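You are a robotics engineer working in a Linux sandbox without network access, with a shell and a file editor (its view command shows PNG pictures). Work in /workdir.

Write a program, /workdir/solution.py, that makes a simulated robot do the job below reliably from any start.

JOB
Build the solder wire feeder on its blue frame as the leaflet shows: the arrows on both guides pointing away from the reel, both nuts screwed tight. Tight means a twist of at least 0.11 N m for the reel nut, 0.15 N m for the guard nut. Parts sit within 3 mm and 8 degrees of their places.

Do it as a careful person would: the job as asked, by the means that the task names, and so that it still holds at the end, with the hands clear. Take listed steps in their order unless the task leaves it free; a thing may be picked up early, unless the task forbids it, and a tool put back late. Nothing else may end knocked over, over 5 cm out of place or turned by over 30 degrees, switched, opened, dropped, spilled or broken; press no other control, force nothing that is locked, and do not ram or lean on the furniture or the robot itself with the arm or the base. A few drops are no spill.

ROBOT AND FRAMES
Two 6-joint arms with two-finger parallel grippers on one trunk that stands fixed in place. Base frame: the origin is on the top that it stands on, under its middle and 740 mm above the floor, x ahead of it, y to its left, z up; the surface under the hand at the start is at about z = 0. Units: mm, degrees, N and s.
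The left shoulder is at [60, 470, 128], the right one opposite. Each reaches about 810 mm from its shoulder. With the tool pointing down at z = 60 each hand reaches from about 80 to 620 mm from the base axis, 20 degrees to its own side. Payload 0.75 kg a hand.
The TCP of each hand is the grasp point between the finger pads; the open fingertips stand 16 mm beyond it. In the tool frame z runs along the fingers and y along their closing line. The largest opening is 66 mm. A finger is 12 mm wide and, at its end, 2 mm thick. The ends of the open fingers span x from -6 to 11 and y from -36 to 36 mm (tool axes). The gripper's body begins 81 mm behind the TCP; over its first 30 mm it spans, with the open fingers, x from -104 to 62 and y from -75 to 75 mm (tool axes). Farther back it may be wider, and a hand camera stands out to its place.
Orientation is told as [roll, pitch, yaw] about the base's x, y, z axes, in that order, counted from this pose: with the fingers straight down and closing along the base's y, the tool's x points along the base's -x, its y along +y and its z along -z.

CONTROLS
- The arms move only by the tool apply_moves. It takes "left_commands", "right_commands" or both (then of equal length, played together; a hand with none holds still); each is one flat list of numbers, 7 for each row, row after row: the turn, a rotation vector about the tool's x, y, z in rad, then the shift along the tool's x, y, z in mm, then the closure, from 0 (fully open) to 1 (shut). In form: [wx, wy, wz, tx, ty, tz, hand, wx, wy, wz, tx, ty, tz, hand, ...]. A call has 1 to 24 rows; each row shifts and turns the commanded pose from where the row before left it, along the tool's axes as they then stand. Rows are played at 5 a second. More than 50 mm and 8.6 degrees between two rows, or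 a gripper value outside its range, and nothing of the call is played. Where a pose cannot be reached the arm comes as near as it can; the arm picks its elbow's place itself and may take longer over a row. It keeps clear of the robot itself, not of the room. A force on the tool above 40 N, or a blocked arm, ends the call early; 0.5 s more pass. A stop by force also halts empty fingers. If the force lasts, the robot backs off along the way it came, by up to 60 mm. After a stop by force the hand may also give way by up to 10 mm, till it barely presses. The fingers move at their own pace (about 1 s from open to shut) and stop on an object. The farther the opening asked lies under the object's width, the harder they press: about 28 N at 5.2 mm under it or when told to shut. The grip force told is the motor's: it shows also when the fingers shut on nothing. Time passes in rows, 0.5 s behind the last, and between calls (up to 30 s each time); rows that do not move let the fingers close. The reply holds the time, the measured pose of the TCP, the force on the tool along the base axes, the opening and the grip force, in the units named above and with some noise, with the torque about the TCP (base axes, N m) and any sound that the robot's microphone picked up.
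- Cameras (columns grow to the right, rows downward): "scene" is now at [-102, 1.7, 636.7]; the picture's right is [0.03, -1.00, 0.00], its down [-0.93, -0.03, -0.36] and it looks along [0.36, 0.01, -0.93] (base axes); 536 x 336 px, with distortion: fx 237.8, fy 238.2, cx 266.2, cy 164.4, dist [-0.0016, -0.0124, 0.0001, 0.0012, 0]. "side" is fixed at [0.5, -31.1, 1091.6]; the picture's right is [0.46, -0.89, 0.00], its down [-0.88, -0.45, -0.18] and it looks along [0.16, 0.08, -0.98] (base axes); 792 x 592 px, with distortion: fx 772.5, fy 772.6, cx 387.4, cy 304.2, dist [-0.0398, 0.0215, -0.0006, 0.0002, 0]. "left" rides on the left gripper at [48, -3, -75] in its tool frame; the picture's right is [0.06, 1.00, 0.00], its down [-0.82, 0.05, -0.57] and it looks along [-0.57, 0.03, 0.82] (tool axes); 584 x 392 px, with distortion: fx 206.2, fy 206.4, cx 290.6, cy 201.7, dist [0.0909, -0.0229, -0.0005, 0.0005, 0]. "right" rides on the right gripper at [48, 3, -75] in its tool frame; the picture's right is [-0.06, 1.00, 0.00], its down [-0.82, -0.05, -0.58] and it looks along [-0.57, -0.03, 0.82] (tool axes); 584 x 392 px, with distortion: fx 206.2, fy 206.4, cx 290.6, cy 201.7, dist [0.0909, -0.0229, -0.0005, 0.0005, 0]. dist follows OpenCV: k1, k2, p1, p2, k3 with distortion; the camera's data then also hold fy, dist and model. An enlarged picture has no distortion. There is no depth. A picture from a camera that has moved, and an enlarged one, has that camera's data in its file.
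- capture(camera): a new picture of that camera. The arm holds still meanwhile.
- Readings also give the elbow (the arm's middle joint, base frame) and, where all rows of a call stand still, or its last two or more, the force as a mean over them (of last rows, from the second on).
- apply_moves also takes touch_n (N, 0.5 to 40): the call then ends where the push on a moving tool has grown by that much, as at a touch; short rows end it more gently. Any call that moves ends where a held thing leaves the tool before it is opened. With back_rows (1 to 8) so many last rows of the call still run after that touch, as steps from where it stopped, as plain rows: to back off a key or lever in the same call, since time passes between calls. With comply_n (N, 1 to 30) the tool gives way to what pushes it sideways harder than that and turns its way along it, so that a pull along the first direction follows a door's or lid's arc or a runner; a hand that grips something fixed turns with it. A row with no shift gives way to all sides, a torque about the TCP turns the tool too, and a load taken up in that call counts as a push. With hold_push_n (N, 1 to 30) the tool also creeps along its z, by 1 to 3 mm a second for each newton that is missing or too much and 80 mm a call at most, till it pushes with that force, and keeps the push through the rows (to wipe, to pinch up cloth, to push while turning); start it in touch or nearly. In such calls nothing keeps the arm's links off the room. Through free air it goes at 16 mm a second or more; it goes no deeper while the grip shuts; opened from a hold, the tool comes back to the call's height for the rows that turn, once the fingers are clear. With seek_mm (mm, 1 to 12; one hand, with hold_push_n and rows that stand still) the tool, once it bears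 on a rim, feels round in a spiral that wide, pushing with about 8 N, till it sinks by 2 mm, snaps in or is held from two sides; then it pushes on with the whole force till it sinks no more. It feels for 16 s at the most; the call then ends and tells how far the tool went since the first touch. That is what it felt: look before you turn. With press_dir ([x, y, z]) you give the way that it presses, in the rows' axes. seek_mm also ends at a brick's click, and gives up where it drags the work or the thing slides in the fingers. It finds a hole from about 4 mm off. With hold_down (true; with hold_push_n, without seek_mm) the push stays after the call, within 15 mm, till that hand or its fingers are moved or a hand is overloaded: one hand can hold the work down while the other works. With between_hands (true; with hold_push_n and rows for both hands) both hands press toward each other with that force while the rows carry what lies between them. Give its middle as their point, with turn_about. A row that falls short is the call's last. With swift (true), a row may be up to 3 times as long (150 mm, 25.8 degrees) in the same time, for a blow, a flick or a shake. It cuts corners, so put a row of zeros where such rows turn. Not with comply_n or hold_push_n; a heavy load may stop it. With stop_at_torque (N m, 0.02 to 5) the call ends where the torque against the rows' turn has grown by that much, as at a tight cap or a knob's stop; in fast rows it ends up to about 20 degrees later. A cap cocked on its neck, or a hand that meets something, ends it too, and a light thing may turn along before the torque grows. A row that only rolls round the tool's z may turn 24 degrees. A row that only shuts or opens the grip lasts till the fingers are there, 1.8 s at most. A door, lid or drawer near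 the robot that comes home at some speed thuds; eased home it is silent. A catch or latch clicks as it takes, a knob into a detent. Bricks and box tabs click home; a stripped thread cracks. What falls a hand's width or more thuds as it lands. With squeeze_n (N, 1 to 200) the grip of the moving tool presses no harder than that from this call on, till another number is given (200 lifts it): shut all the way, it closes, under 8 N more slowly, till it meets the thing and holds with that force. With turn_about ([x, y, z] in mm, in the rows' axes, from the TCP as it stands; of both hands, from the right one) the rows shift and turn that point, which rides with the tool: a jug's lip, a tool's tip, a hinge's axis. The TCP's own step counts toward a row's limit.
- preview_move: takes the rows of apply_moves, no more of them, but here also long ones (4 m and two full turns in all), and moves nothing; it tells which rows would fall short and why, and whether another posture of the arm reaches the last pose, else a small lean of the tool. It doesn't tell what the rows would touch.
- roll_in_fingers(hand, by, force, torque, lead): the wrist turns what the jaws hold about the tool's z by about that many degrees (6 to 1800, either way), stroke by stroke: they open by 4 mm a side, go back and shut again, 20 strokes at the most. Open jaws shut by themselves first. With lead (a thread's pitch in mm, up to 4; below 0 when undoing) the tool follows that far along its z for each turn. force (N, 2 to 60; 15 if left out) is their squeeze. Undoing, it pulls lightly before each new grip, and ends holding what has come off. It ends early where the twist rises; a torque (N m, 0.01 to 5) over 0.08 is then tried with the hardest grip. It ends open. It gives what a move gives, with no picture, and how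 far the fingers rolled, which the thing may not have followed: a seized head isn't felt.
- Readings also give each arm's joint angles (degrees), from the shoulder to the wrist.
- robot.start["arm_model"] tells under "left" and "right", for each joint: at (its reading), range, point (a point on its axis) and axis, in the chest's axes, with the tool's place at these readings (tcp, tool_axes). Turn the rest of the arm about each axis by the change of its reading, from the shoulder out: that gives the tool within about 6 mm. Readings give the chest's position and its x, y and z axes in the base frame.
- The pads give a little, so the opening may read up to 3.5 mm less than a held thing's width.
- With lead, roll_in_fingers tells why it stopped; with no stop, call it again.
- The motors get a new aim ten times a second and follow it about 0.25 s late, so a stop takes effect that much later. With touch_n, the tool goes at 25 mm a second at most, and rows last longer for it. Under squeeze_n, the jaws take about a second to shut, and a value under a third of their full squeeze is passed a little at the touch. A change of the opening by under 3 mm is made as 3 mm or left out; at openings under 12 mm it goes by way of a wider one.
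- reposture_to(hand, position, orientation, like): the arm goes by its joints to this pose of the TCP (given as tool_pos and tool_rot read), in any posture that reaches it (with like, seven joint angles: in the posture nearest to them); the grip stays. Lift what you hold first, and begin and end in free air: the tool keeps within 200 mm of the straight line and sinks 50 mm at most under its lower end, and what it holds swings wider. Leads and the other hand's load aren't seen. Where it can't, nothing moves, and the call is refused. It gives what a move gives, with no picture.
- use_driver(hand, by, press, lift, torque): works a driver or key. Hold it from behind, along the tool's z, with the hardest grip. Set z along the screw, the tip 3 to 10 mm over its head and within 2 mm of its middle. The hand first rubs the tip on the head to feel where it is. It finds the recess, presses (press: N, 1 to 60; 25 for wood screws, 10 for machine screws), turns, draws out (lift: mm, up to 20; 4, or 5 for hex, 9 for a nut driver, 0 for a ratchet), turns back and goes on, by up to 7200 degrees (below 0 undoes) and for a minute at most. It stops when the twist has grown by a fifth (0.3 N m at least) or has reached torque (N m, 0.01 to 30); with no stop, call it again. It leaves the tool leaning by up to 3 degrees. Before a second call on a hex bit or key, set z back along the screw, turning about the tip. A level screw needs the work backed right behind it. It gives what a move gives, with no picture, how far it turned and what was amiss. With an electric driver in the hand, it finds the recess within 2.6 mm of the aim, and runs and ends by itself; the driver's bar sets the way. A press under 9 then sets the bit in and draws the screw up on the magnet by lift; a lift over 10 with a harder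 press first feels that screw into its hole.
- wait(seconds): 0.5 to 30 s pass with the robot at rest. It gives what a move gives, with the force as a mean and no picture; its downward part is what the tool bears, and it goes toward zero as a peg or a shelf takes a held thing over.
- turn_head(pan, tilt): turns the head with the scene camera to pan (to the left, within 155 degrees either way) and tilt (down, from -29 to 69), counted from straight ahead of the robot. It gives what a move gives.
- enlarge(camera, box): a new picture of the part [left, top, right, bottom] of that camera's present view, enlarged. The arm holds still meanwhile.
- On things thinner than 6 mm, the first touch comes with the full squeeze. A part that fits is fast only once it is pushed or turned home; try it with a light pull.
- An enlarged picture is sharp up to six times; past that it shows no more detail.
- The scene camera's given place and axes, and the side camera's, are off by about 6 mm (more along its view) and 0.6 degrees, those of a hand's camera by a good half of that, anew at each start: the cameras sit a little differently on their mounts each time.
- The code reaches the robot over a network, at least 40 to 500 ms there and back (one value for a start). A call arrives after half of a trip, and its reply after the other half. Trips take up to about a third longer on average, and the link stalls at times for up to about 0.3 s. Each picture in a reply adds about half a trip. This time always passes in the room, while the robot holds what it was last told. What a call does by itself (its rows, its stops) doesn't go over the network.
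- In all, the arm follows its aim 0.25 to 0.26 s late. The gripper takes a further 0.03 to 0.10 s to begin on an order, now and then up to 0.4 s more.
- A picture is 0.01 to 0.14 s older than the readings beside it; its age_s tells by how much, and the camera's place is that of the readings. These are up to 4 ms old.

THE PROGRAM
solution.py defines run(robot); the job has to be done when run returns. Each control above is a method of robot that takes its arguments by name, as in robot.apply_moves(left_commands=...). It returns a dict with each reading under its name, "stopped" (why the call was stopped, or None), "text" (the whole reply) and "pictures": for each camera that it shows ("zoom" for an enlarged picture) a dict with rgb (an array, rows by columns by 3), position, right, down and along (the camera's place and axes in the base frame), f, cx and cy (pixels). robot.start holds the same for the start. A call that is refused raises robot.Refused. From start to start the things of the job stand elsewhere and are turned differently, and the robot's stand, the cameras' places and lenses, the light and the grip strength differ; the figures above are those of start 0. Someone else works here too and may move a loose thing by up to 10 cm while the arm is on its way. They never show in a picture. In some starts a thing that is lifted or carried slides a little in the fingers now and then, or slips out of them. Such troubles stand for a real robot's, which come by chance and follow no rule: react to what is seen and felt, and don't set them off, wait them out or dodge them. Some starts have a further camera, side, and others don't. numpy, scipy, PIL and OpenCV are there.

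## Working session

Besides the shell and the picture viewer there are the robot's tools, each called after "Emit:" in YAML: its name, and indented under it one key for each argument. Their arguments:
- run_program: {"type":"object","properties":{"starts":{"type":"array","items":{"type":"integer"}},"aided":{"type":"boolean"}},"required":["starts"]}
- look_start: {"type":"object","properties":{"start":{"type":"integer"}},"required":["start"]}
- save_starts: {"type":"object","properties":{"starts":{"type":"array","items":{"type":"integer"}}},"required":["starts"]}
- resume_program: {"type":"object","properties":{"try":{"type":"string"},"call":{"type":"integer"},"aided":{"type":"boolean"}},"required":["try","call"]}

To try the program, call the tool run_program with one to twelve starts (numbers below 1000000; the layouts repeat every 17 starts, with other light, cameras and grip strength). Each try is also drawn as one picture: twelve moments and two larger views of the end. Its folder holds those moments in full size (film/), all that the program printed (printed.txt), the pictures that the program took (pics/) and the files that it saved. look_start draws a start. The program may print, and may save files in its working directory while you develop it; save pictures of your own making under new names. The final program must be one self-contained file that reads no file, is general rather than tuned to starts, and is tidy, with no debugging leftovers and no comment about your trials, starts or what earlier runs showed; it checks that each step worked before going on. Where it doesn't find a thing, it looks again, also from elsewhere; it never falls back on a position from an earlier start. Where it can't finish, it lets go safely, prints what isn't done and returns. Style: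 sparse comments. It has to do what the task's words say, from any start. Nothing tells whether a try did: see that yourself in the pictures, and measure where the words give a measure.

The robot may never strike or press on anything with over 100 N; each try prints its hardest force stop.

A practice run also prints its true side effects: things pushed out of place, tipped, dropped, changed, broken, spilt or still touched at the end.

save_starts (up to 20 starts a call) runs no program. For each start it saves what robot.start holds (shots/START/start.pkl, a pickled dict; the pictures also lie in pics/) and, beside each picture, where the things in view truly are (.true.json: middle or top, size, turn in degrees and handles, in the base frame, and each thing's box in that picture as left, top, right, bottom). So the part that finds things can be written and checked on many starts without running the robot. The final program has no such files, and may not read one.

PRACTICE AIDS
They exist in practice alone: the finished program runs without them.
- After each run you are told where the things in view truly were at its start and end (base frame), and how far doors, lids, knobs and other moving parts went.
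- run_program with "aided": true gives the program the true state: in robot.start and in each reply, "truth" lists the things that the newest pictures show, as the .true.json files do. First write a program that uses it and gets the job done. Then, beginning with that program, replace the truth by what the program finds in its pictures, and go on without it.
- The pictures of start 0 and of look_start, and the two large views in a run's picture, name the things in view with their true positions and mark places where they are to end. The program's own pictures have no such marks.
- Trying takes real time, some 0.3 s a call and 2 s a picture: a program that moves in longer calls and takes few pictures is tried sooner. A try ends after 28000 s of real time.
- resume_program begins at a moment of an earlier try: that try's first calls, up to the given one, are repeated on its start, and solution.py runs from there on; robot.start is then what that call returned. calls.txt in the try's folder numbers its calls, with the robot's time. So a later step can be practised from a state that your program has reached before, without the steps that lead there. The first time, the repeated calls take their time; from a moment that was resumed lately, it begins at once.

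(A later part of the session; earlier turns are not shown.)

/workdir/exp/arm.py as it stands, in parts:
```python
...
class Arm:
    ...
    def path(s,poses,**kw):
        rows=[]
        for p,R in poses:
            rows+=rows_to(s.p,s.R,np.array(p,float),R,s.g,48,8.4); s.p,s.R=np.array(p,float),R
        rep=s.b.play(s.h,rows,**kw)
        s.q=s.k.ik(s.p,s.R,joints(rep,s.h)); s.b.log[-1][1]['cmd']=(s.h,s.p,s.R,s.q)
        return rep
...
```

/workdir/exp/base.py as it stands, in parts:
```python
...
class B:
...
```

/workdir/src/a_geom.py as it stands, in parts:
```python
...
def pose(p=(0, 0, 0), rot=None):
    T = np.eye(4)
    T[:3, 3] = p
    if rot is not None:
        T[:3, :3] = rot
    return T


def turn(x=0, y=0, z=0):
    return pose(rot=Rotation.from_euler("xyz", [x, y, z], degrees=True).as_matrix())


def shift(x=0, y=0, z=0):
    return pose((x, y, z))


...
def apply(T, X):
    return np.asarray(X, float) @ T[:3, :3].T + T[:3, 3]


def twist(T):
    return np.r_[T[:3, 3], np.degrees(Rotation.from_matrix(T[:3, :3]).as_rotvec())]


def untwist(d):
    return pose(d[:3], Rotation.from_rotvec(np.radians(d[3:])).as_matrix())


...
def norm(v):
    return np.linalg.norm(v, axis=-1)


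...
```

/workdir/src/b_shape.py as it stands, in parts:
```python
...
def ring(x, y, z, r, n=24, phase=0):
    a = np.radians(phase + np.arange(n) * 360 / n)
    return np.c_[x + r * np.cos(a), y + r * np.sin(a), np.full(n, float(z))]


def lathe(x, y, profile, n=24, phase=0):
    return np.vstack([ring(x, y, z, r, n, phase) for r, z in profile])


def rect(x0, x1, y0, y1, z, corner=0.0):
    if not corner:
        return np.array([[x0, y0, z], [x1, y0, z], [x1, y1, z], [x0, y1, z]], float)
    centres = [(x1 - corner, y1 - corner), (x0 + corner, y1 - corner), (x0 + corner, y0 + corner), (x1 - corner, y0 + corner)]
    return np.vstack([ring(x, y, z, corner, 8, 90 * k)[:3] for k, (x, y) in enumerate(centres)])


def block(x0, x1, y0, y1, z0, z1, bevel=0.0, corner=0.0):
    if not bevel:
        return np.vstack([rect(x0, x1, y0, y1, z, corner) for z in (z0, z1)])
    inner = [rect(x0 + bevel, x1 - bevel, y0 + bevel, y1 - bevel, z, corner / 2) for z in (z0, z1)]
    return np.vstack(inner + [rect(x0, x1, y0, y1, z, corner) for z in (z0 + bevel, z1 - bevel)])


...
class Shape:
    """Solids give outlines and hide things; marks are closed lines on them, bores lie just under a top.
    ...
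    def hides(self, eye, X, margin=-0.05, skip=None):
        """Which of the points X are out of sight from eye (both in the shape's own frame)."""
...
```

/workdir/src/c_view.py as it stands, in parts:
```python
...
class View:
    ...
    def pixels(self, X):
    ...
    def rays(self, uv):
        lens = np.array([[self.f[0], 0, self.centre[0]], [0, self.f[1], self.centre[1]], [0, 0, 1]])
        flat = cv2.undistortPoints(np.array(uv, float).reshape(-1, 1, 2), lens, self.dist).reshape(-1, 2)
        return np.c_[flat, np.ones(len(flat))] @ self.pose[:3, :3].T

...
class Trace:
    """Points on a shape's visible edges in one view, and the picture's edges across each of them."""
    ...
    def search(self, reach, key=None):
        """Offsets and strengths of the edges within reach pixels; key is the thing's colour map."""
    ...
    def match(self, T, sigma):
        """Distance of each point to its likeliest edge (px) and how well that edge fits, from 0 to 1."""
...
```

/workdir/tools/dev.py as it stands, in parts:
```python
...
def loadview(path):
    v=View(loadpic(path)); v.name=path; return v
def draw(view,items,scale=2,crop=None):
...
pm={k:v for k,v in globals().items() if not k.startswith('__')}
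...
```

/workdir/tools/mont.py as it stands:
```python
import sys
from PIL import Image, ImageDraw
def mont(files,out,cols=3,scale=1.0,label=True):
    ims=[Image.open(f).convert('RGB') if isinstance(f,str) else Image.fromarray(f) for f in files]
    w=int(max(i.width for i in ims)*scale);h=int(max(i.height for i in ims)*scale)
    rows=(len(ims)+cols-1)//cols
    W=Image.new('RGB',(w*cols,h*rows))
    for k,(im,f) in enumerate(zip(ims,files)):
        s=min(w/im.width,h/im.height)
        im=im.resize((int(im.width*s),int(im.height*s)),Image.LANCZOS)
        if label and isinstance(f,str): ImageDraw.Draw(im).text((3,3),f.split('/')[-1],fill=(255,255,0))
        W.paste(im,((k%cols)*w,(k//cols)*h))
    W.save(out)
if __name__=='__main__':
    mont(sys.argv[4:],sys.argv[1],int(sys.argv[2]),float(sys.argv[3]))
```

View /tmp/m.png

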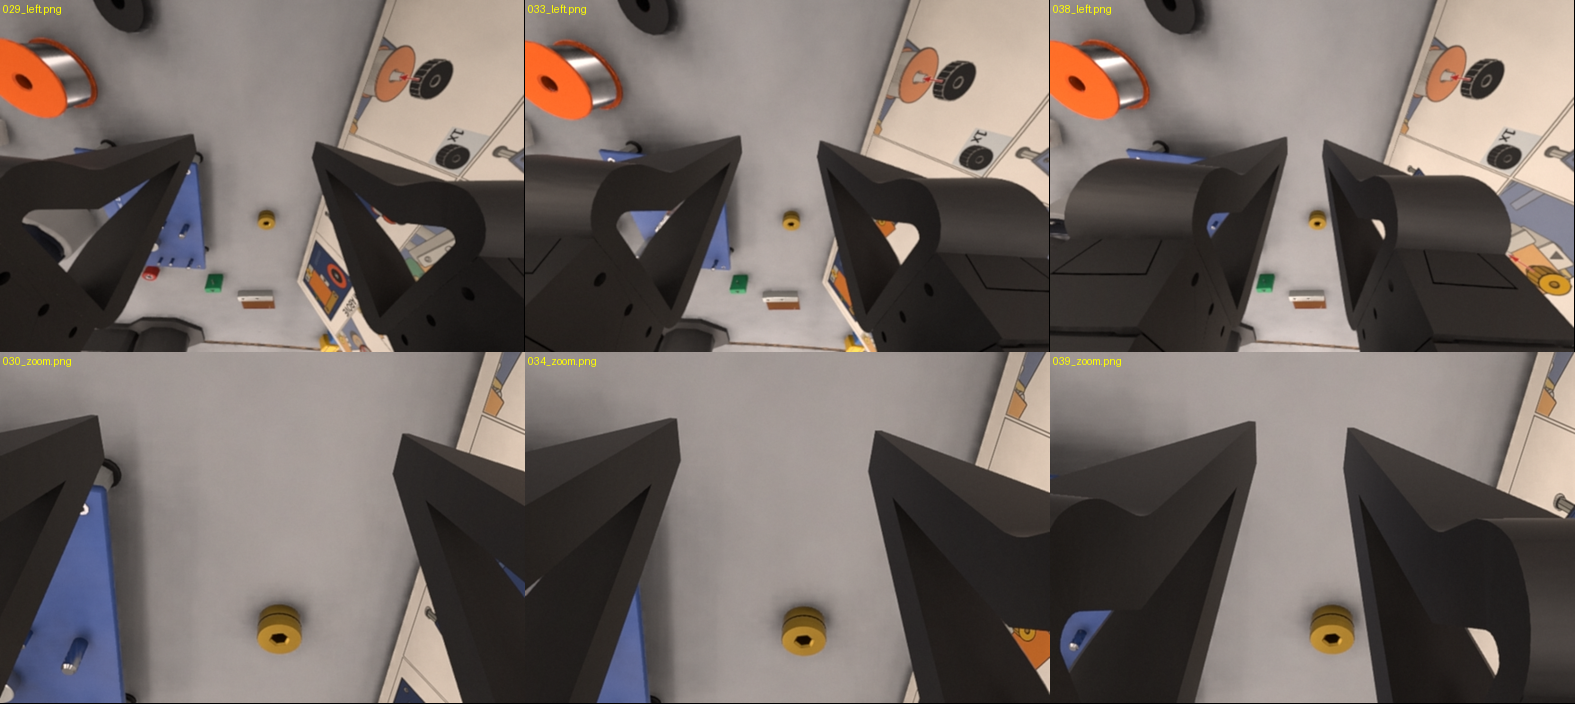

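```bash
cd /workdir; cat > src/d_models.py <<'EOF'


# ---------------------------------------------------------------- the frame and its parts

PLATE_Z = 31.7


def pin(x, y, z0, z1, r, chamfer, rise):
    return lathe(x, y, [(r, z0), (r, z1 - rise), (r - chamfer, z1)])


def puck(r, z0, z1, bevel):
    return lathe(0, 0, [(r - bevel, z0), (r, z0 + bevel), (r, z1 - bevel), (r - bevel, z1)], 32)


def frame_shape():
    solids = [block(-102, 102, -58, 58, -5, 0, 1.5), pin(34, -11.4, 0, 10, 11, 0.7, 0.7),
              pin(34, -45, 0, 30, 7, 0.7, 0.7), pin(64, -45, 0, 30, 7, 0.7, 0.7), pin(-66, 22, 0, 45.7, 5, 0.8, 1.2),
              lathe(34, -11.4, [(4.62, 10), (4.62, 23), (3.04, 25.5)], 6)]
    marks = [(ring(34, -11.4, 25.5, 3.04, 6), 0.5)]
    pins = [(x, y, 0, 11, 2.5, 0.95, 1.4) for x, y in ((76, -7), (76, 10), (-8, -7), (-8, 11))]
    pins += [(74, 38, 0, 16, 3, 1.15, 1.7), (-4, 38, 0, 19, 4, 1.15, 1.7), (64, -45, 30, 43, 3, 1.15, 1.7),
             (34, -45, 30, 56, 3, 1, 1), (-66, 22, 45.7, 59.3, 4, 1, 1)]
    for x, y, z0, z1, r, chamfer, rise in pins:
        solids.append(pin(x, y, z0, z1, r, chamfer, rise))
        marks += [(ring(x, y, z1, r - chamfer), 0.5), (ring(x, y, z1 - rise, r + 0.02), 0.4)]
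    for x, y in itertools.product((-92, 92), (-48, 48)):
        marks += [(ring(x, y, 0.7, 3.1), 1), (ring(x, y, 1.1, 1.4), 0.5)]
    return Shape([(s, 1) for s in solids], marks)


def guide_shape(*fittings):
    arrow = np.array([[-4, -5, 28.02], [5, 0, 28.02], [-4, 5, 28.02]])
    return Shape([(block(-8, 8, -15, 15, 0, 28, 0.8, 2.6), 1), *fittings],
                 [(arrow, 2), (rect(-8, 8, -15, 15, 27.2, 2.6), 0.5)])


def nut_shape(r, z0, z1, collar, bore):
    return Shape([(puck(r, z0, z1, 0.1), 1), (lathe(0, 0, [(collar, 0), (collar, z0)]), 1)],
                 [(ring(0, 0, z1, r - 0.1, 32), 0.5)], [(ring(0, 0, z1 - 0.45, bore), 1)])


FRAME = frame_shape()
LEVER = Shape([(block(-52, 52, -9, 9, 0, 11.3, 1, 2), 1), (block(-14, 6, -31.5, -8, 0, 10, 1, 2), 1),
               (pin(-4, -23.2, 10, 26, 3.45, 1.1, 1.8), 1), (apply(turn(z=90), rod(9, 17, -17, 6, 2.5, 2.5)), 0.3)],
              [(ring(-4, -23.2, 26, 2.35), 0.5), (rect(-52, 52, -9, 9, 10.3, 2), 0.5)],
              [(ring(-42, 0, 10.1, 4.25), 2), (ring(36, 0, 10.1, 3.4), 2)])
PINCH_ROLLER = Shape([(puck(13, 0, 16, 1), 1)],
                     [(ring(0, 0, 16, 7.5), 1), (ring(0, 0, 16, 4.75), 0.5), (ring(0, 0, 15, 13, 32), 0.3)],
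                     [(ring(0, 0, 15, 3.75), 1)])
DRIVE_ROLLER = Shape([(puck(12.95, 0, 16, 0.25), 1)],
                     [(ring(0, 0, 16, 6.35, 6), 1), (ring(0, 0, 16, 12.7, 32), 0.3), (ring(0, 0, 7.7, 12.95, 32), 0.3)],
                     [(ring(0, 0, 14.8, 4.95, 6), 1)])
INLET = guide_shape((rod(8, 18, 0, 18, 1.8, 0.9), 0.3), (rod(-10, -8, 0, 18, 4.8, 4.8), 0.5))
OUTLET = guide_shape((rod(-17.5, -8, 0, 18, 0.7, 1.2), 0.3), (rod(8, 14, 0, 18, 5, 5), 0.5),
                     (rod(14, 24, 0, 18, 2.5, 2.5), 0.5))
GUARD = Shape([(block(-38, 38, -9, 9, 0, 14, 0.9, 2), 1), (block(-38, 38, 9, 76, 0, 3), 1)],
              [(ring(-4, 0, 14, 4.25), 0.5), (ring(26, 0, 14, 4.25), 0.5), (rect(-38, 38, -9, 9, 13.1, 2), 0.5)],
              [(ring(-4, 0, 13, 3.35), 2), (ring(26, 0, 13, 3.35), 2)])
CORK = Shape([(puck(21, 0, 11, 1.3), 0.7)], [(ring(0, 0, 9.7, 21, 32), 1), (ring(0, 0, 1.3, 21, 32), 1)],
             [(ring(0, 0, 9.5, 5.3), 1)])
REEL = Shape([(puck(27, 32.6, 36, 0.65), 1), (puck(27, 0, 3.4, 0.65), 1), (lathe(0, 0, [(23.7, 3.4), (23.7, 32.6)], 32), 1)],
             [(ring(0, 0, 36, 6.6), 0.5)], [(ring(0, 0, 34.7, 5.3), 1)])
GUARD_NUT = nut_shape(12.7, 7, 19, 7.1, 3.35)
REEL_NUT = nut_shape(16.7, 6, 20, 10, 4.45)
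EOF
cat > /tmp/kin.py <<'EOF'
JOINTS = [0, 1, 3, 4, 5, 6]
class Chain:
    """An arm's six moving joints (degrees)."""

    def __init__(self, start, hand):
        model = start["arm_model"][hand]
        chest = np.array(start["chest position"], float)
        self.rest = np.array(model["at"])[JOINTS]
        self.limits = np.array(model["range"])[JOINTS]
        self.points = np.array(model["point"])[JOINTS] + chest
        self.axes = np.array(model["axis"])[JOINTS]
        self.axes /= norm(self.axes)[:, None]
        self.tool = pose(model["tcp"] + chest, Rotation.from_matrix(np.transpose(model["tool_axes"])).as_matrix())

    def walk(self, q):
        """The tool's pose, and each joint's point and axis."""
        T, points, axes = np.eye(4), [], []
        for point, axis, R in zip(self.points, self.axes, Rotation.from_rotvec(self.axes * np.radians(q - self.rest)[:, None]).as_matrix()):
            points.append(apply(T, point))
            axes.append(T[:3, :3] @ axis)
            T = T @ pose(point - R @ point, R)
        return T @ self.tool, np.array(points), np.array(axes)

    def forward(self, q):
        return self.walk(q)[0]

    def inverse(self, goal, q):
        q = np.array(q, float)
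        for _ in range(40):
            T, points, axes = self.walk(q)
            miss = np.r_[goal[:3, 3] - T[:3, 3], 3 * twist(goal @ inv(T))[3:]]
            if np.abs(miss).max() < 1e-3:
                break
            J = np.vstack([np.radians(np.cross(axes, T[:3, 3] - points)).T, 3 * axes.T])
            step = np.linalg.solve(J.T @ J + 1e-3 * np.eye(6), J.T @ miss)
            q += step * min(1, 25 / np.abs(step).max())
        return q
def tool_of(r,h): return pose(r[h+'_tool_pos'])@turn(*r[h+'_tool_rot'])@DOWN
def cam_of(c): return pose(c['position'],Rotation.from_matrix(np.array([c['right'],c['down'],c['along']]).T).as_matrix())
EOF
cat > /tmp/t6.py <<'EOF'
exec(open('/workdir/tools/dev.py').read()); exec(open('/tmp/kin.py').read())
from scipy.optimize import least_squares
out={}
def blue(v):
    r,g,b=np.moveaxis(v.smooth,-1,0); return (((b-r)/(r+g+b+30)-.05)/.08).clip(0,1).astype(np.float32)
for S in (0,13,10):
    D=f'runs/006_start{S}/pics/'
    st=pickle.load(open(f'shots/{S}/start.pkl','rb'))
    t={t['name']:t for t in json.load(open(f'shots/{S}/pics/000_scene.true.json'))['things']}['feeder frame']
    F=shift(*t['centre'][:2],31.7)@turn(z=t['yaw'])
    for h in ('left','right'):
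        k=Chain(st,h); M=inv(tool_of(st,h))@cam_of(st['pictures'][h]); fs=sorted(glob.glob(D+f'*_{h}.png'))[1:10]
        s=1 if h=='left' else -1
        obs=[];x=np.zeros(16)
        def cam(x,q): return k.forward(q+x[:6])@untwist(x[6:12])@M
        def Fw(x): return F@untwist([x[12],x[13],x[14],0,0,x[15]])
        def resid(x):
            return np.concatenate([twist(inv(Fw(x))@cam(x,q)@C)/[.3,.3,.3,.1,.1,.1] for q,C in obs]+[x[:6]/2,x[6:9]/4,x[9:12]/.4,x[12:16]/.6])
        ims=[]
        for fn,yw in zip(fs,(0,60*s,0,-90*s,-170*s,-90*s,-90*s,-90*s,0)):
            v=loadview(fn); tool=v.pose@inv(M); q=k.inverse(tool,[50,10,80,0,90,50+s*yw])
            v.pose=cam(x,q); fing=[(pm['finger_model'](66),v.pose@inv(M),4)]
            best=None
            n=len(obs)
            for dx,dy in ([(0,0)] if n>2 else itertools.product((-24,-12,0,12,24) if n==0 else (-6,0,6),repeat=2)):
                f=Fit(FRAME,[v],Fw(x),[20,20,10,3,3,3],others=fing,reach=(8,4,2,1,.5),key=blue,start=shift(dx,dy,0)@Fw(x))
                if best is None or f.score>best.score: best=f
            if best.score>.35:
                obs.append((q,inv(v.pose)@best.pose)); x=least_squares(resid,x,loss='soft_l1').x
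            print('   ',os.path.basename(fn),round(best.score,2),best.count,twist(inv(F)@best.pose),best.spread)
        print(S,h,'dq',x[:6],'mount',x[6:12],'F',x[12:]); print((resid(x)[:6*len(obs)].reshape(-1,6)*[.3,.3,.3,.1,.1,.1]).std(0))
        out[S,h]=(untwist(x[6:12])@M,M,obs)
pickle.dump(out,open('exp/mount6.pkl','wb'))
EOF
python3 /tmp/t6.py
```

```text
    005_left.png 0.25 533 [ 9.77  3.74 -4.66  1.64  4.16 -0.42] [0.13 0.05 0.19 0.16 0.15 0.05]
    007_left.png 0.4 319 [ 4.97  7.44 -8.24  2.87  0.95  0.14] [0.12 0.09 0.27 0.22 0.22 0.09]
    009_left.png 0.37 529 [ 2.69 -2.4   2.23 -0.92 -0.6  -0.1 ] [0.09 0.05 0.15 0.12 0.1  0.05]
    012_left.png 0.37 371 [ 0.91  0.19  0.65  1.57 -1.   -0.08] [0.12 0.09 0.24 0.18 0.13 0.07]
    015_left.png 0.4 406 [ 0.28 -0.13  0.9   0.11 -0.64  0.16] [0.09 0.06 0.18 0.17 0.13 0.05]
    017_left.png 0.42 359 [ 3.12  0.61 -0.91  0.16 -0.26 -0.32] [0.2  0.1  0.21 0.24 0.15 0.1 ]
    019_left.png 0.33 388 [ 0.14  0.11  1.08 -0.14  0.39  0.52] [0.11 0.09 0.22 0.16 0.12 0.08]
    022_left.png 0.44 316 [-0.06 -0.28 -0.44 -0.18  0.26  0.52] [0.11 0.09 0.19 0.19 0.12 0.08]
    024_left.png 0.32 405 [ 0.15 -0.11  0.69 -0.47  0.08  0.8 ] [0.12 0.08 0.2  0.19 0.13 0.07]
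0 left dq [-1.19 -0.48  0.74  2.28  0.07 -0.66] mount [-0.94  3.06 -6.42 -0.14  0.23  0.03] F [ 0.19 -0.02 -0.03  0.74]
[0.09 0.15 0.76 0.28 0.24 0.14]
    058_right.png 0.39 439 [ 7.79 13.36 -7.52  1.69 -1.94  0.21] [0.1  0.06 0.16 0.13 0.12 0.05]
    060_right.png 0.38 434 [ 1.73 -3.51  0.03  0.13  0.38 -0.04] [0.1  0.07 0.18 0.14 0.12 0.06]
    063_right.png 0.4 442 [ 0.23  0.13  0.12 -0.   -0.09  0.03] [0.1  0.05 0.17 0.13 0.12 0.05]
    066_right.png 0.33 474 [ 0.17  0.16 -0.35  0.06 -0.12 -0.01] [0.1  0.07 0.23 0.2  0.13 0.07]
    068_right.png 0.42 424 [ 0.26 -0.35  0.02 -0.02 -0.23  0.04] [0.1  0.05 0.17 0.17 0.15 0.05]
    071_right.png 0.43 455 [-1.27  0.34 -0.68  0.43  0.08 -0.05] [0.15 0.06 0.18 0.14 0.12 0.07]
    073_right.png 0.34 495 [-0.22  0.91 -0.23  0.08  0.15 -0.55] [0.09 0.07 0.21 0.16 0.12 0.07]
    075_right.png 0.31 425 [-0.24 -0.3   0.7  -0.05 -0.27 -0.97] [0.11 0.09 0.23 0.23 0.16 0.09]
    078_right.png 0.34 348 [-0.32 -0.59  0.77  0.13 -0.36 -0.88] [0.12 0.08 0.22 0.2  0.15 0.08]
0 right dq [-0.28 -0.91  0.51  2.33 -1.11  0.56] mount [ 4.49  1.59 -1.61 -0.07 -0.36  0.02] F [-0.36 -0.01 -0.06 -0.77]
[0.1  0.1  0.28 0.04 0.05 0.04]
    005_left.png 0.38 348 [10.47  9.55 -7.22  1.98 -1.66  0.74] [0.16 0.09 0.27 0.2  0.17 0.08]
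    007_left.png 0.4 492 [-4.75 -2.37 -0.09 -0.45 -0.3   0.22] [0.09 0.06 0.15 0.12 0.11 0.05]
    010_left.png 0.38 343 [-0.09 -0.19 -0.    0.18 -0.1   0.05] [0.15 0.08 0.27 0.22 0.18 0.08]
    012_left.png 0.39 387 [ 0.16 -0.37 -0.01 -0.38 -0.14  0.22] [0.1  0.07 0.18 0.18 0.15 0.06]
    015_left.png 0.33 455 [ 0.16  0.28 -0.11  0.05 -0.09  0.14] [0.1  0.08 0.21 0.2  0.14 0.08]
    017_left.png 0.38 468 [-0.87 -2.58 -0.64  0.08  0.37 -0.13] [0.07 0.1  0.13 0.12 0.09 0.08]
    020_left.png 0.43 374 [-0.36 -0.59  0.44  0.04 -0.17 -0.2 ] [0.12 0.06 0.17 0.18 0.17 0.05]
    022_left.png 0.43 484 [ 0.91 -0.4  -0.14 -0.15  0.08 -0.38] [0.07 0.05 0.15 0.14 0.1  0.05]
    025_left.png 0.38 447 [ 0.41 -1.58  0.36  0.16 -0.06 -0.49] [0.11 0.08 0.18 0.17 0.14 0.06]
13 left dq [-0.5  -0.51  0.3   2.74 -0.52 -2.45] mount [ 0.9  -4.65 -4.94  0.26 -0.33  0.06] F [ 0.3  -1.88  0.25 -0.59]
[0.15 0.14 0.23 0.08 0.09 0.06]
    060_right.png 0.38 347 [ 0.61 10.32  2.02  1.14 -2.87  2.2 ] [0.19 0.08 0.26 0.25 0.19 0.12]
    062_right.png 0.4 407 [-0.19  2.72 -0.53 -0.01  0.11  0.08] [0.09 0.08 0.13 0.24 0.14 0.06]
    065_right.png 0.39 352 [ 0.11  0.07  0.2  -0.11 -0.05  0.17] [0.17 0.08 0.23 0.25 0.18 0.11]
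    067_right.png 0.41 372 [ 0.24  0.47 -0.28 -0.11  0.03  0.12] [0.1  0.07 0.19 0.16 0.13 0.06]
    070_right.png 0.39 524 [ 0.03  0.11 -0.08  0.03  0.14  0.15] [0.07 0.06 0.17 0.15 0.1  0.05]
    072_right.png 0.37 495 [ 0.06 -2.62 -1.88 -0.02 -0.64  0.12] [0.06 0.1  0.11 0.11 0.07 0.07]
    075_right.png 0.47 423 [ 0.48  1.83  0.4   0.03  0.06 -0.77] [0.1  0.05 0.13 0.14 0.13 0.05]
    077_right.png 0.42 382 [-0.33  1.59 -0.57 -0.11  0.12 -0.83] [0.09 0.07 0.2  0.16 0.12 0.06]
    080_right.png 0.38 348 [ 0.04  2.05  0.32 -0.1  -0.01 -0.63] [0.17 0.08 0.24 0.25 0.19 0.1 ]
13 right dq [-1.28 -0.13  0.37  2.5   1.6   2.03] mount [-2.1   0.51  1.3  -0.1   0.1   0.06] F [ 0.08  2.02  0.2  -0.6 ]
[0.14 0.16 0.3  0.05 0.1  0.05]
    005_left.png 0.26 357 [ 6.79 21.2   4.25  0.94 -0.96  0.4 ] [0.18 0.09 0.34 0.29 0.21 0.11]
    008_left.png 0.32 463 [ 5.29 15.6   2.65  4.54 -0.74  0.45] [0.08 0.07 0.13 0.14 0.11 0.06]
    010_left.png 0.34 355 [ 4.18 20.12  3.25  4.35 -1.22  0.33] [0.12 0.08 0.28 0.23 0.2  0.09]
    013_left.png 0.35 423 [ 9.4  23.64  2.39  4.13 -1.45  0.43] [0.1  0.09 0.22 0.17 0.12 0.07]
    015_left.png 0.41 460 [12.93 18.99  2.64  3.83 -0.89  0.41] [0.08 0.08 0.19 0.16 0.11 0.06]
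    018_left.png 0.35 555 [-4.61  2.17  2.24  0.25  0.15  0.03] [0.06 0.08 0.12 0.1  0.06 0.05]
    020_left.png 0.34 385 [ 1.68 -1.09 -0.67  0.45 -0.23 -0.08] [0.13 0.09 0.22 0.17 0.16 0.07]
    022_left.png 0.38 497 [ 1.09 -0.53 -0.   -0.17 -0.51  0.28] [0.07 0.06 0.17 0.13 0.08 0.05]
    025_left.png 0.34 407 [ 1.54 -0.88 -0.79  0.08 -0.16  0.39] [0.1  0.09 0.2  0.21 0.13 0.08]
10 left dq [-0.05  0.91 -0.78 -3.15  2.8   0.63] mount [ 4.79  1.79 -1.11 -0.34 -0.17 -0.02] F [ 0.11 -0.06 -0.23  0.54]
[0.02 0.11 0.1  0.02 0.04 0.08]
    060_right.png 0.25 438 [ -3.96 -10.11  -3.    -1.89  -0.32  -1.37] [0.13 0.1  0.28 0.24 0.17 0.09]
    062_right.png 0.49 402 [ 0.15 -6.48 -2.97 -1.66  1.34 -1.28] [0.09 0.06 0.13 0.17 0.11 0.05]
    065_right.png 0.36 444 [ 1.13 -3.14 -0.11  0.01  0.17 -0.17] [0.09 0.07 0.2  0.18 0.14 0.07]
    067_right.png 0.44 375 [-0.39 -0.01  0.07 -0.05  0.03 -0.12] [0.09 0.07 0.19 0.17 0.14 0.06]
    070_right.png 0.45 358 [-0.25  0.06  0.13 -0.1   0.11 -0.24] [0.11 0.07 0.18 0.14 0.11 0.07]
    072_right.png 0.43 499 [-0.88 -0.43  0.11  0.01  0.36 -0.31] [0.06 0.08 0.1  0.1  0.07 0.06]
    075_right.png 0.47 360 [-0.3   0.37 -0.07  0.14 -0.01 -0.98] [0.1  0.06 0.16 0.16 0.14 0.05]
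    077_right.png 0.43 396 [-0.02 -0.18  0.34 -0.05  0.06 -1.06] [0.08 0.07 0.19 0.17 0.13 0.06]
    080_right.png 0.35 446 [-0.2  -0.11 -0.2  -0.    0.   -1.12] [0.08 0.07 0.19 0.17 0.14 0.07]
10 right dq [-0.97 -0.09 -0.08  1.35  1.87 -0.86] mount [ 3.72  0.45 -1.62 -0.05 -0.06 -0.03] F [ 0.06 -0.13  0.1  -1.11]
[0.09 0.09 0.1  0.05 0.04 0.06]
```

```bash
cd /workdir; cat > /tmp/t7.py <<'EOF'
exec(open('/workdir/tools/dev.py').read()); exec(open('/tmp/kin.py').read())
log=pickle.load(open('runs/006_start0/log.pkl','rb'))
g=[d for t,d in log if t=='grip']
ims=[]
for d,fn in zip(g,('112','115')):
    v=loadview(f'runs/006_start0/pics/{fn}_zoom'); T=tool_of(d,'right'); print(d['right_finger_gap'])
    im=cv2.resize((255*(v.rgb/255)**.6).astype(np.uint8),None,fx=1.0,fy=1.0)
    ax=0 if abs(T[2,0])<.5 else 1
    for z in range(20,-220,-20):
        for a in range(-120,121,20):
            p=[0,0,z];p[ax]=a
            u=v.pixels(apply(T,p)); cv2.circle(im,(int(u[0]),int(u[1])),2 if a and z else 3,(0,255,0) if a and z else (255,0,0),-1)
    print(ax, T[:3,:3]); ims.append(im)
mont(ims,'/tmp/a.png',2)
EOF
python3 /tmp/t7.py
```

```text
Traceback (most recent call last):
  File "/tmp/t7.py", line 6, in <module>
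    v=loadview(f'runs/006_start0/pics/{fn}_zoom'); T=tool_of(d,'right'); print(d['right_finger_gap'])
                                                     ~~~~~~~^^^^^^^^^^^
  File "<string>", line 38, in tool_of
KeyError: 'right_tool_pos'
```

View /tmp/a.png

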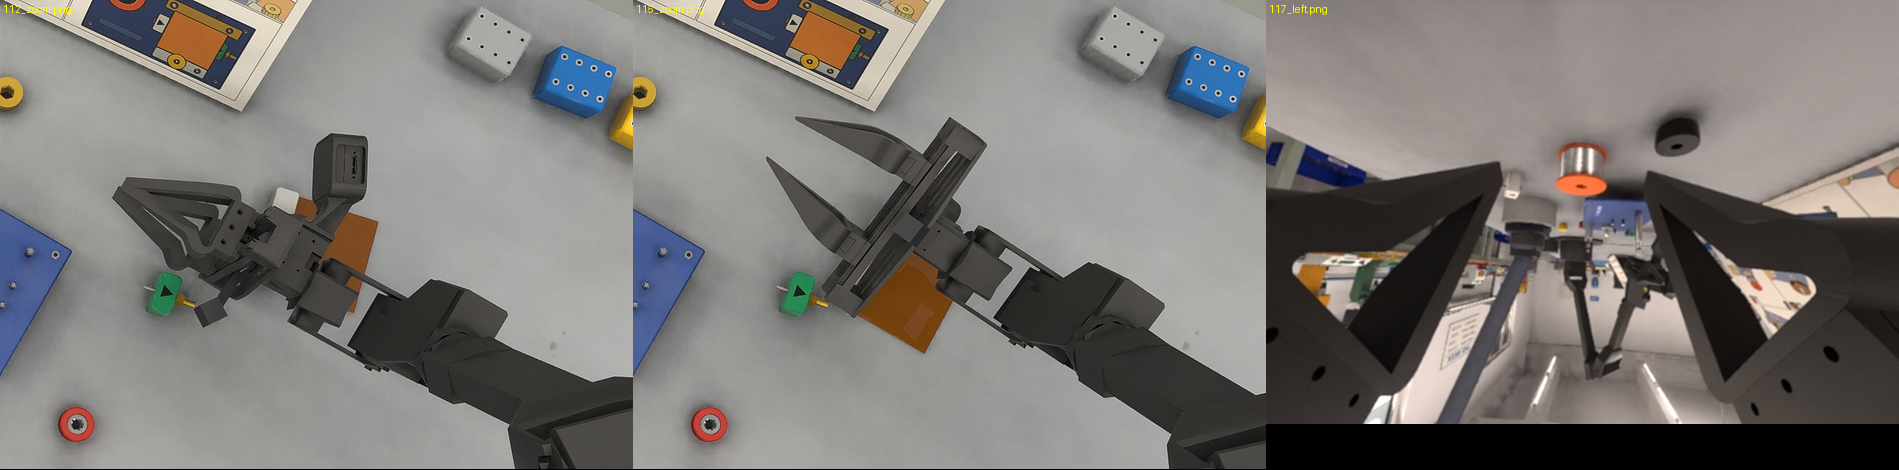

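```bash
cd /workdir; sed -i "s/^g=\[d for t,d in log if t=='grip'\]/g=[log[i-1][1] for i,(t,d) in enumerate(log) if t=='grip']/" /tmp/t7.py; sed -i "s/im=cv2.resize.*/im=cv2.resize((255*(v.rgb\/255)**.6).astype(np.uint8),None,fx=1.6,fy=1.6)/; s/u=v.pixels(apply(T,p));/u=v.pixels(apply(T,p))*1.6;/; s/ims.append(im)/ims.append(im[200:800,180:980])/" /tmp/t7.py; python3 /tmp/t7.py
```

```text
33.0
0 [[-1.  0. -0.]
 [-0.  0.  1.]
 [ 0.  1. -0.]]
33.0
1 [[-0.4   0.91  0.05]
 [-0.08 -0.09  0.99]
 [ 0.91  0.39  0.11]]
```

View /tmp/a.png

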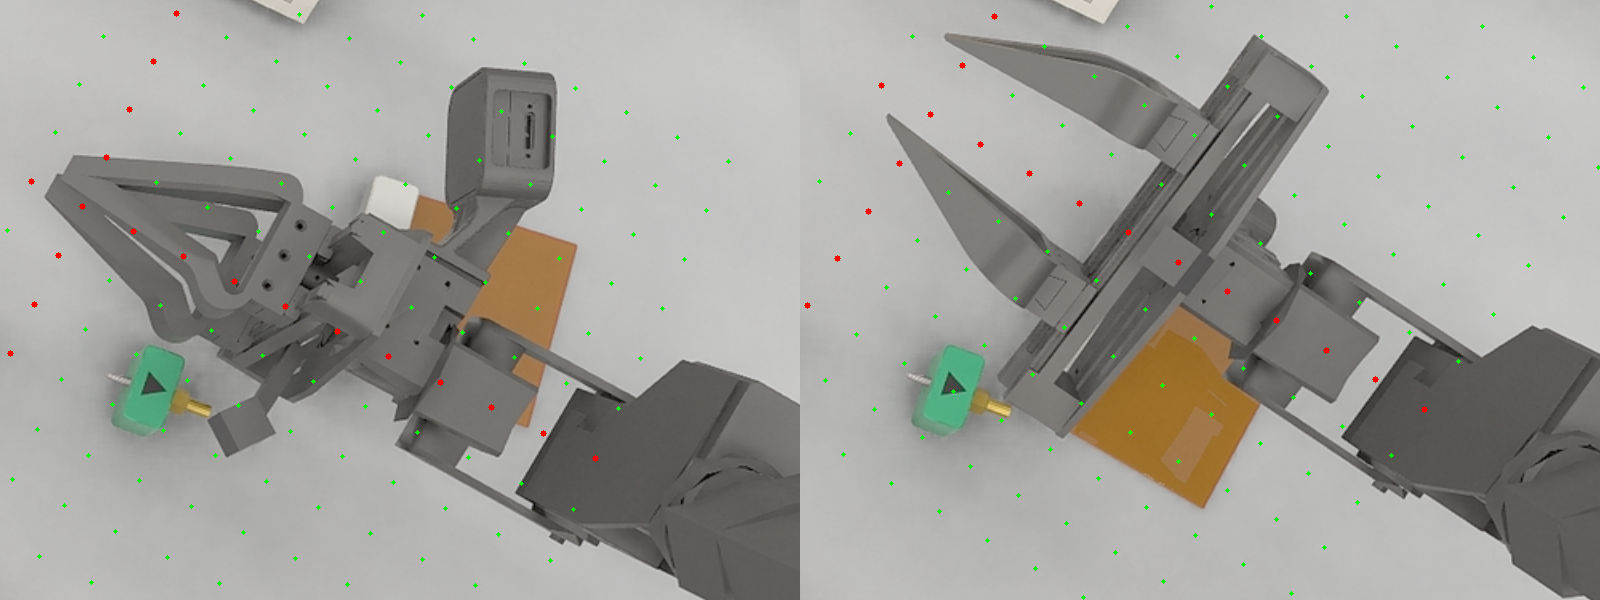

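```bash
cd /workdir; cat > /tmp/t8.py <<'EOF'
exec(open('/workdir/tools/dev.py').read()); exec(open('/tmp/kin.py').read())
from scipy.optimize import least_squares
M6=pickle.load(open('exp/mount6.pkl','rb'))
sets={}
for S in (0,13,10):
    D=f'runs/006_start{S}/pics/'
    for h in ('left','right'):
        fs=sorted(glob.glob(D+f'*_{h}.png'))[10:13]
        sets[S,h]=[(f'{D}{int(os.path.basename(f)[:3])+1:03d}_zoom',f,g) for f,g in zip(fs,(66,42.9,19.8))]
for S in (0,13):
    log=pickle.load(open(f'runs/006_start{S}/log.pkl','rb'))
    print([ (log[i-1][1]['left_finger_gap'],log[i-1][1]['right_finger_gap']) for i,(t,d) in enumerate(log) if t=='fw'])
def lines(p,gap):
    g=gap/2; A,B,C,D=p.reshape(4,3)
    out=[]
    for s in (-1,1):
        P=[(q+[0,g,0])*[1,s,1] for q in (A,B,C,D)]
        out+=[(np.array([P[0],P[1]]),1),(np.array([P[1]*.85+P[2]*.15,P[1]*.15+P[2]*.85]),1),(np.array([P[2],P[3]]),1)]
    return Shape([],out)
# picks in start 0 left zooms
def tri(picks,key):
    M=M6[key][0];A=[];b=[]
    for i,s,uv in picks:
        fn,_,gap=sets[key][i];v=loadview(fn);T=v.pose@inv(M); d=v.rays([np.array(uv)/.9])[0]@T[:3,:3]; d/=norm(d); o=M[:3,3]-[0,s*gap/2,0]
        d=d*[1,s,1];o=o*[1,s,1]
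        Q=np.eye(3)-np.outer(d,d);A.append(Q);b.append(Q@o)
    A=np.vstack(A);b=np.concatenate(b);x=np.linalg.lstsq(A,b,rcond=None)[0];return x,np.abs(A@x-b).max()
k=(0,'left')
print(tri([(0,-1,(98,63)),(0,1,(403,82)),(1,-1,(151,67)),(1,1,(351,79)),(2,-1,(205,70)),(2,1,(298,76))],k))
print(tri([(0,-1,(103,107)),(0,1,(393,120)),(1,-1,(155,109)),(1,1,(344,118)),(2,-1,(206,111)),(2,1,(294,115))],k))
print(tri([(0,-1,(0,85)),(1,-1,(0,105)),(2,-1,(0,120))][:1]+[(0,-1,(0,85))],k))
pickle.dump(sets,open('/tmp/sets.pkl','wb'))
def edgepts(v,gap):
    grey=v.smooth.mean(2); return grey
def occ(gap):
    g=gap/2
    pts=[(-2,0,15),(9,0,15),(-2,2,15),(9,2,15),(-27,0,-45),(30,0,-45),(-27,24,-45),(30,24,-45),(-22,0,-70),(22,0,-70),(-22,24,-70),(22,24,-70)]
    return Shape([((np.array(pts)+[0,g,0])*[1,s,1],1) for s in (-1,1)])
ims=[]
for key in ((13,'left'),):
    for fn,fw,gap in sets[key]:
        v=loadview(fw);T=v.pose@inv(M6[key][0]); sh=occ(gap)
        yy,xx=np.mgrid[0:392:2,0:584:2]; X=v.pose[:3,3]+300*v.rays(np.c_[xx.ravel(),yy.ravel()])
        m=sh.hides(apply(inv(T),v.pose[:3,3]),apply(inv(T),X)).reshape(xx.shape).astype(np.uint8)
        im=(255*(v.rgb/255)**.7).astype(np.uint8).copy()
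        cs,_=cv2.findContours(cv2.resize(m,(584,392)),cv2.RETR_LIST,cv2.CHAIN_APPROX_NONE); cv2.drawContours(im,cs,-1,(0,255,0),1); ims.append(im)
mont(ims,'/tmp/a.png',3)
EOF
python3 /tmp/t8.py
```

```text
[(66.0, 66.0), (43.0, 66.0), (20.1, 66.0), (66.0, 66.0), (66.0, 43.0), (66.0, 20.1)]
[(66.0, 66.0), (43.0, 66.0), (20.0, 66.0), (66.0, 66.0), (66.0, 43.0), (66.0, 20.0)]
(array([ 8.43,  0.3 , 16.39]), np.float64(0.8309551333429552))
(array([-1.16,  0.19, 15.98]), np.float64(0.8183681852685223))
(array([10.67, 11.41, -1.56]), np.float64(5.329070518200751e-15))
```

View /tmp/a.png

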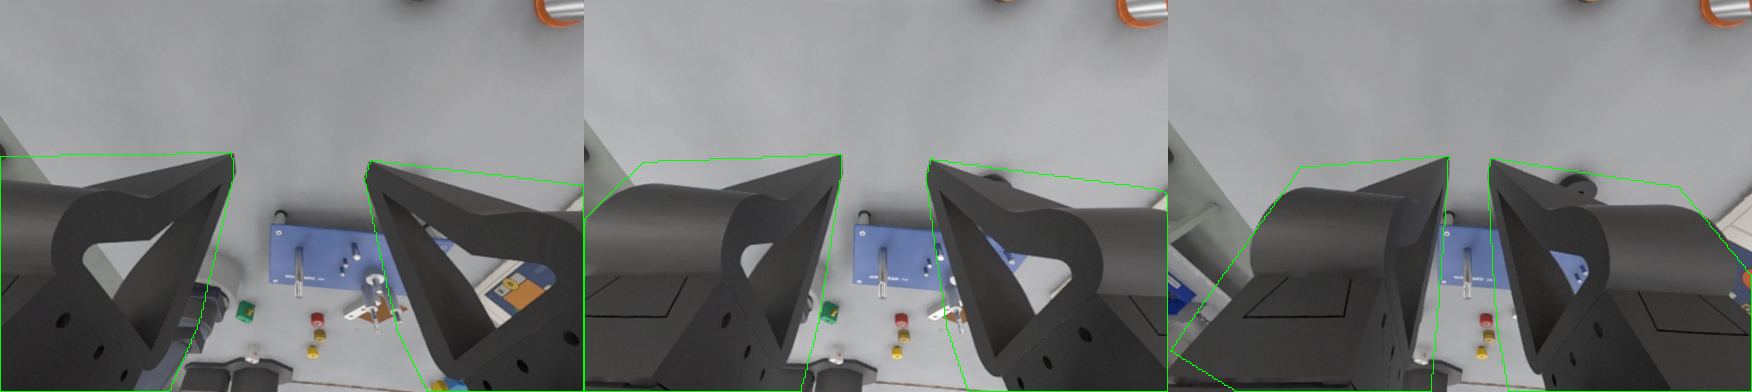

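```bash
cd /workdir; cat > /tmp/t9.py <<'EOF'
exec(open('/workdir/tools/dev.py').read()); exec(open('/tmp/kin.py').read())
from scipy.optimize import least_squares
M6=pickle.load(open('exp/mount6.pkl','rb')); sets=pickle.load(open('/tmp/sets.pkl','rb'))
# p: A(x,y) at z=-6 ; B(x,y,z); C(x,y,z); D(x,y) at z=-20
def pts(p): return np.array([[p[0],p[1],-4],p[2:5],p[5:8],[p[8],p[9],-20]])
def segs(p,gap):
    out=[]
    for s in (-1,1):
        P=(pts(p)+[0,gap/2,0])*[1,s,1]
        out+=[(P[0],P[1]*.9+P[0]*.1),(P[1]*.85+P[2]*.15,P[1]*.15+P[2]*.85),(P[2]*.93+P[3]*.07,P[3])]
    return out
def lines(p,gap): return Shape([],[(np.array(s),1) for s in segs(p,gap)])
p=np.array([13.5,10.5,8.4,.3,16,-1.2,.2,16,-19,.2])
V={k:[(loadview(fn),g) for fn,_,g in s] for k,s in sets.items()}
off={k:np.zeros(6) for k in V}
keys=list(V)
for mm in (2,1.2,.8,.5,.4):
    data=[]
    for ki,k in enumerate(keys):
        for v,g in V[k]:
            T=v.pose@inv(M6[k][0])@untwist(off[k]); t=Trace(lines(p,g),T,v); t.search(mm*5*1.5); gap,merit=t.match(T,mm*4)
            data.append((ki,v,g,t,t.uv+t.normal*gap[:,None],merit))
    def resid(x):
        r=[]
        for ki,v,g,t,uv,merit in data:
            T=v.pose@inv(M6[keys[ki]][0])@untwist(x[10+6*ki:16+6*ki]); P=np.array(segs(x[:10],g)).reshape(-1,3)
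            X=P[t.i]*(1-t.t[:,None])+P[t.j]*t.t[:,None]
            r.append(((v.pixels(apply(T,X))-uv)*t.normal).sum(1)*np.sqrt(merit)*.5)
        w=np.array([[.3 if keys[i] in ((0,'left'),(10,'left')) else 1]*6 for i in range(6)])*[3,3,2,6,6,6]
        return np.concatenate(r+[x[10:]*w.ravel(),(x[:10]-p)/3])
    x=least_squares(resid,np.r_[p,np.concatenate([off[k] for k in keys])],loss='soft_l1',max_nfev=6).x
    p=x[:10]; off={k:x[10+6*i:16+6*i] for i,k in enumerate(keys)}
    print(mm,p,np.mean([d[5].mean() for d in data]),np.abs(resid(x)[:-46]).mean())
for k in keys: print(k,off[k])
ims=[draw(v,[(lines(p,g),v.pose@inv(M6[k][0])@untwist(off[k]))],1) for k in ((13,'right'),) for v,g in V[k]]
mont(ims,'/tmp/a.png',3)
EOF
python3 /tmp/t9.py
```

```text
2 [ 12.37  10.37   8.49  -0.1   16.39  -0.64   0.37  16.4  -18.58   2.65] 0.5726773323129382 0.7996476548973016
1.2 [ 11.54  11.32   7.76   0.29  17.34  -3.1    0.3   15.94 -13.28   3.1 ] 0.7094050680691365 0.284362820068438
0.8 [ 11.64  11.3    8.05   0.28  17.08  -2.13   0.03  16.19 -15.17   3.69] 0.9201609123073268 0.07447825898831202
0.5 [ 11.63  11.29   8.02   0.3   17.11  -2.1    0.01  16.06 -15.31   3.74] 0.9389215089342634 0.06834754377622665
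0.4 [ 11.63  11.29   8.02   0.31  17.13  -2.1    0.01  16.04 -15.33   3.74] 0.9368892035845041 0.0669252187618994
(0, 'left') [ 0.8   0.73 -0.21 -0.16  0.19  0.09]
(0, 'right') [ 0.64  0.88  0.8  -0.14  0.01 -0.25]
(13, 'left') [-0.44  0.77  0.32  0.16 -0.02  0.12]
(13, 'right') [-0.32  0.24 -0.6  -0.12 -0.08 -0.18]
(10, 'left') [ 0.27  0.52  1.24 -0.02  0.14 -0.09]
(10, 'right') [ 0.13 -0.31 -0.58 -0.19  0.06  0.01]
```

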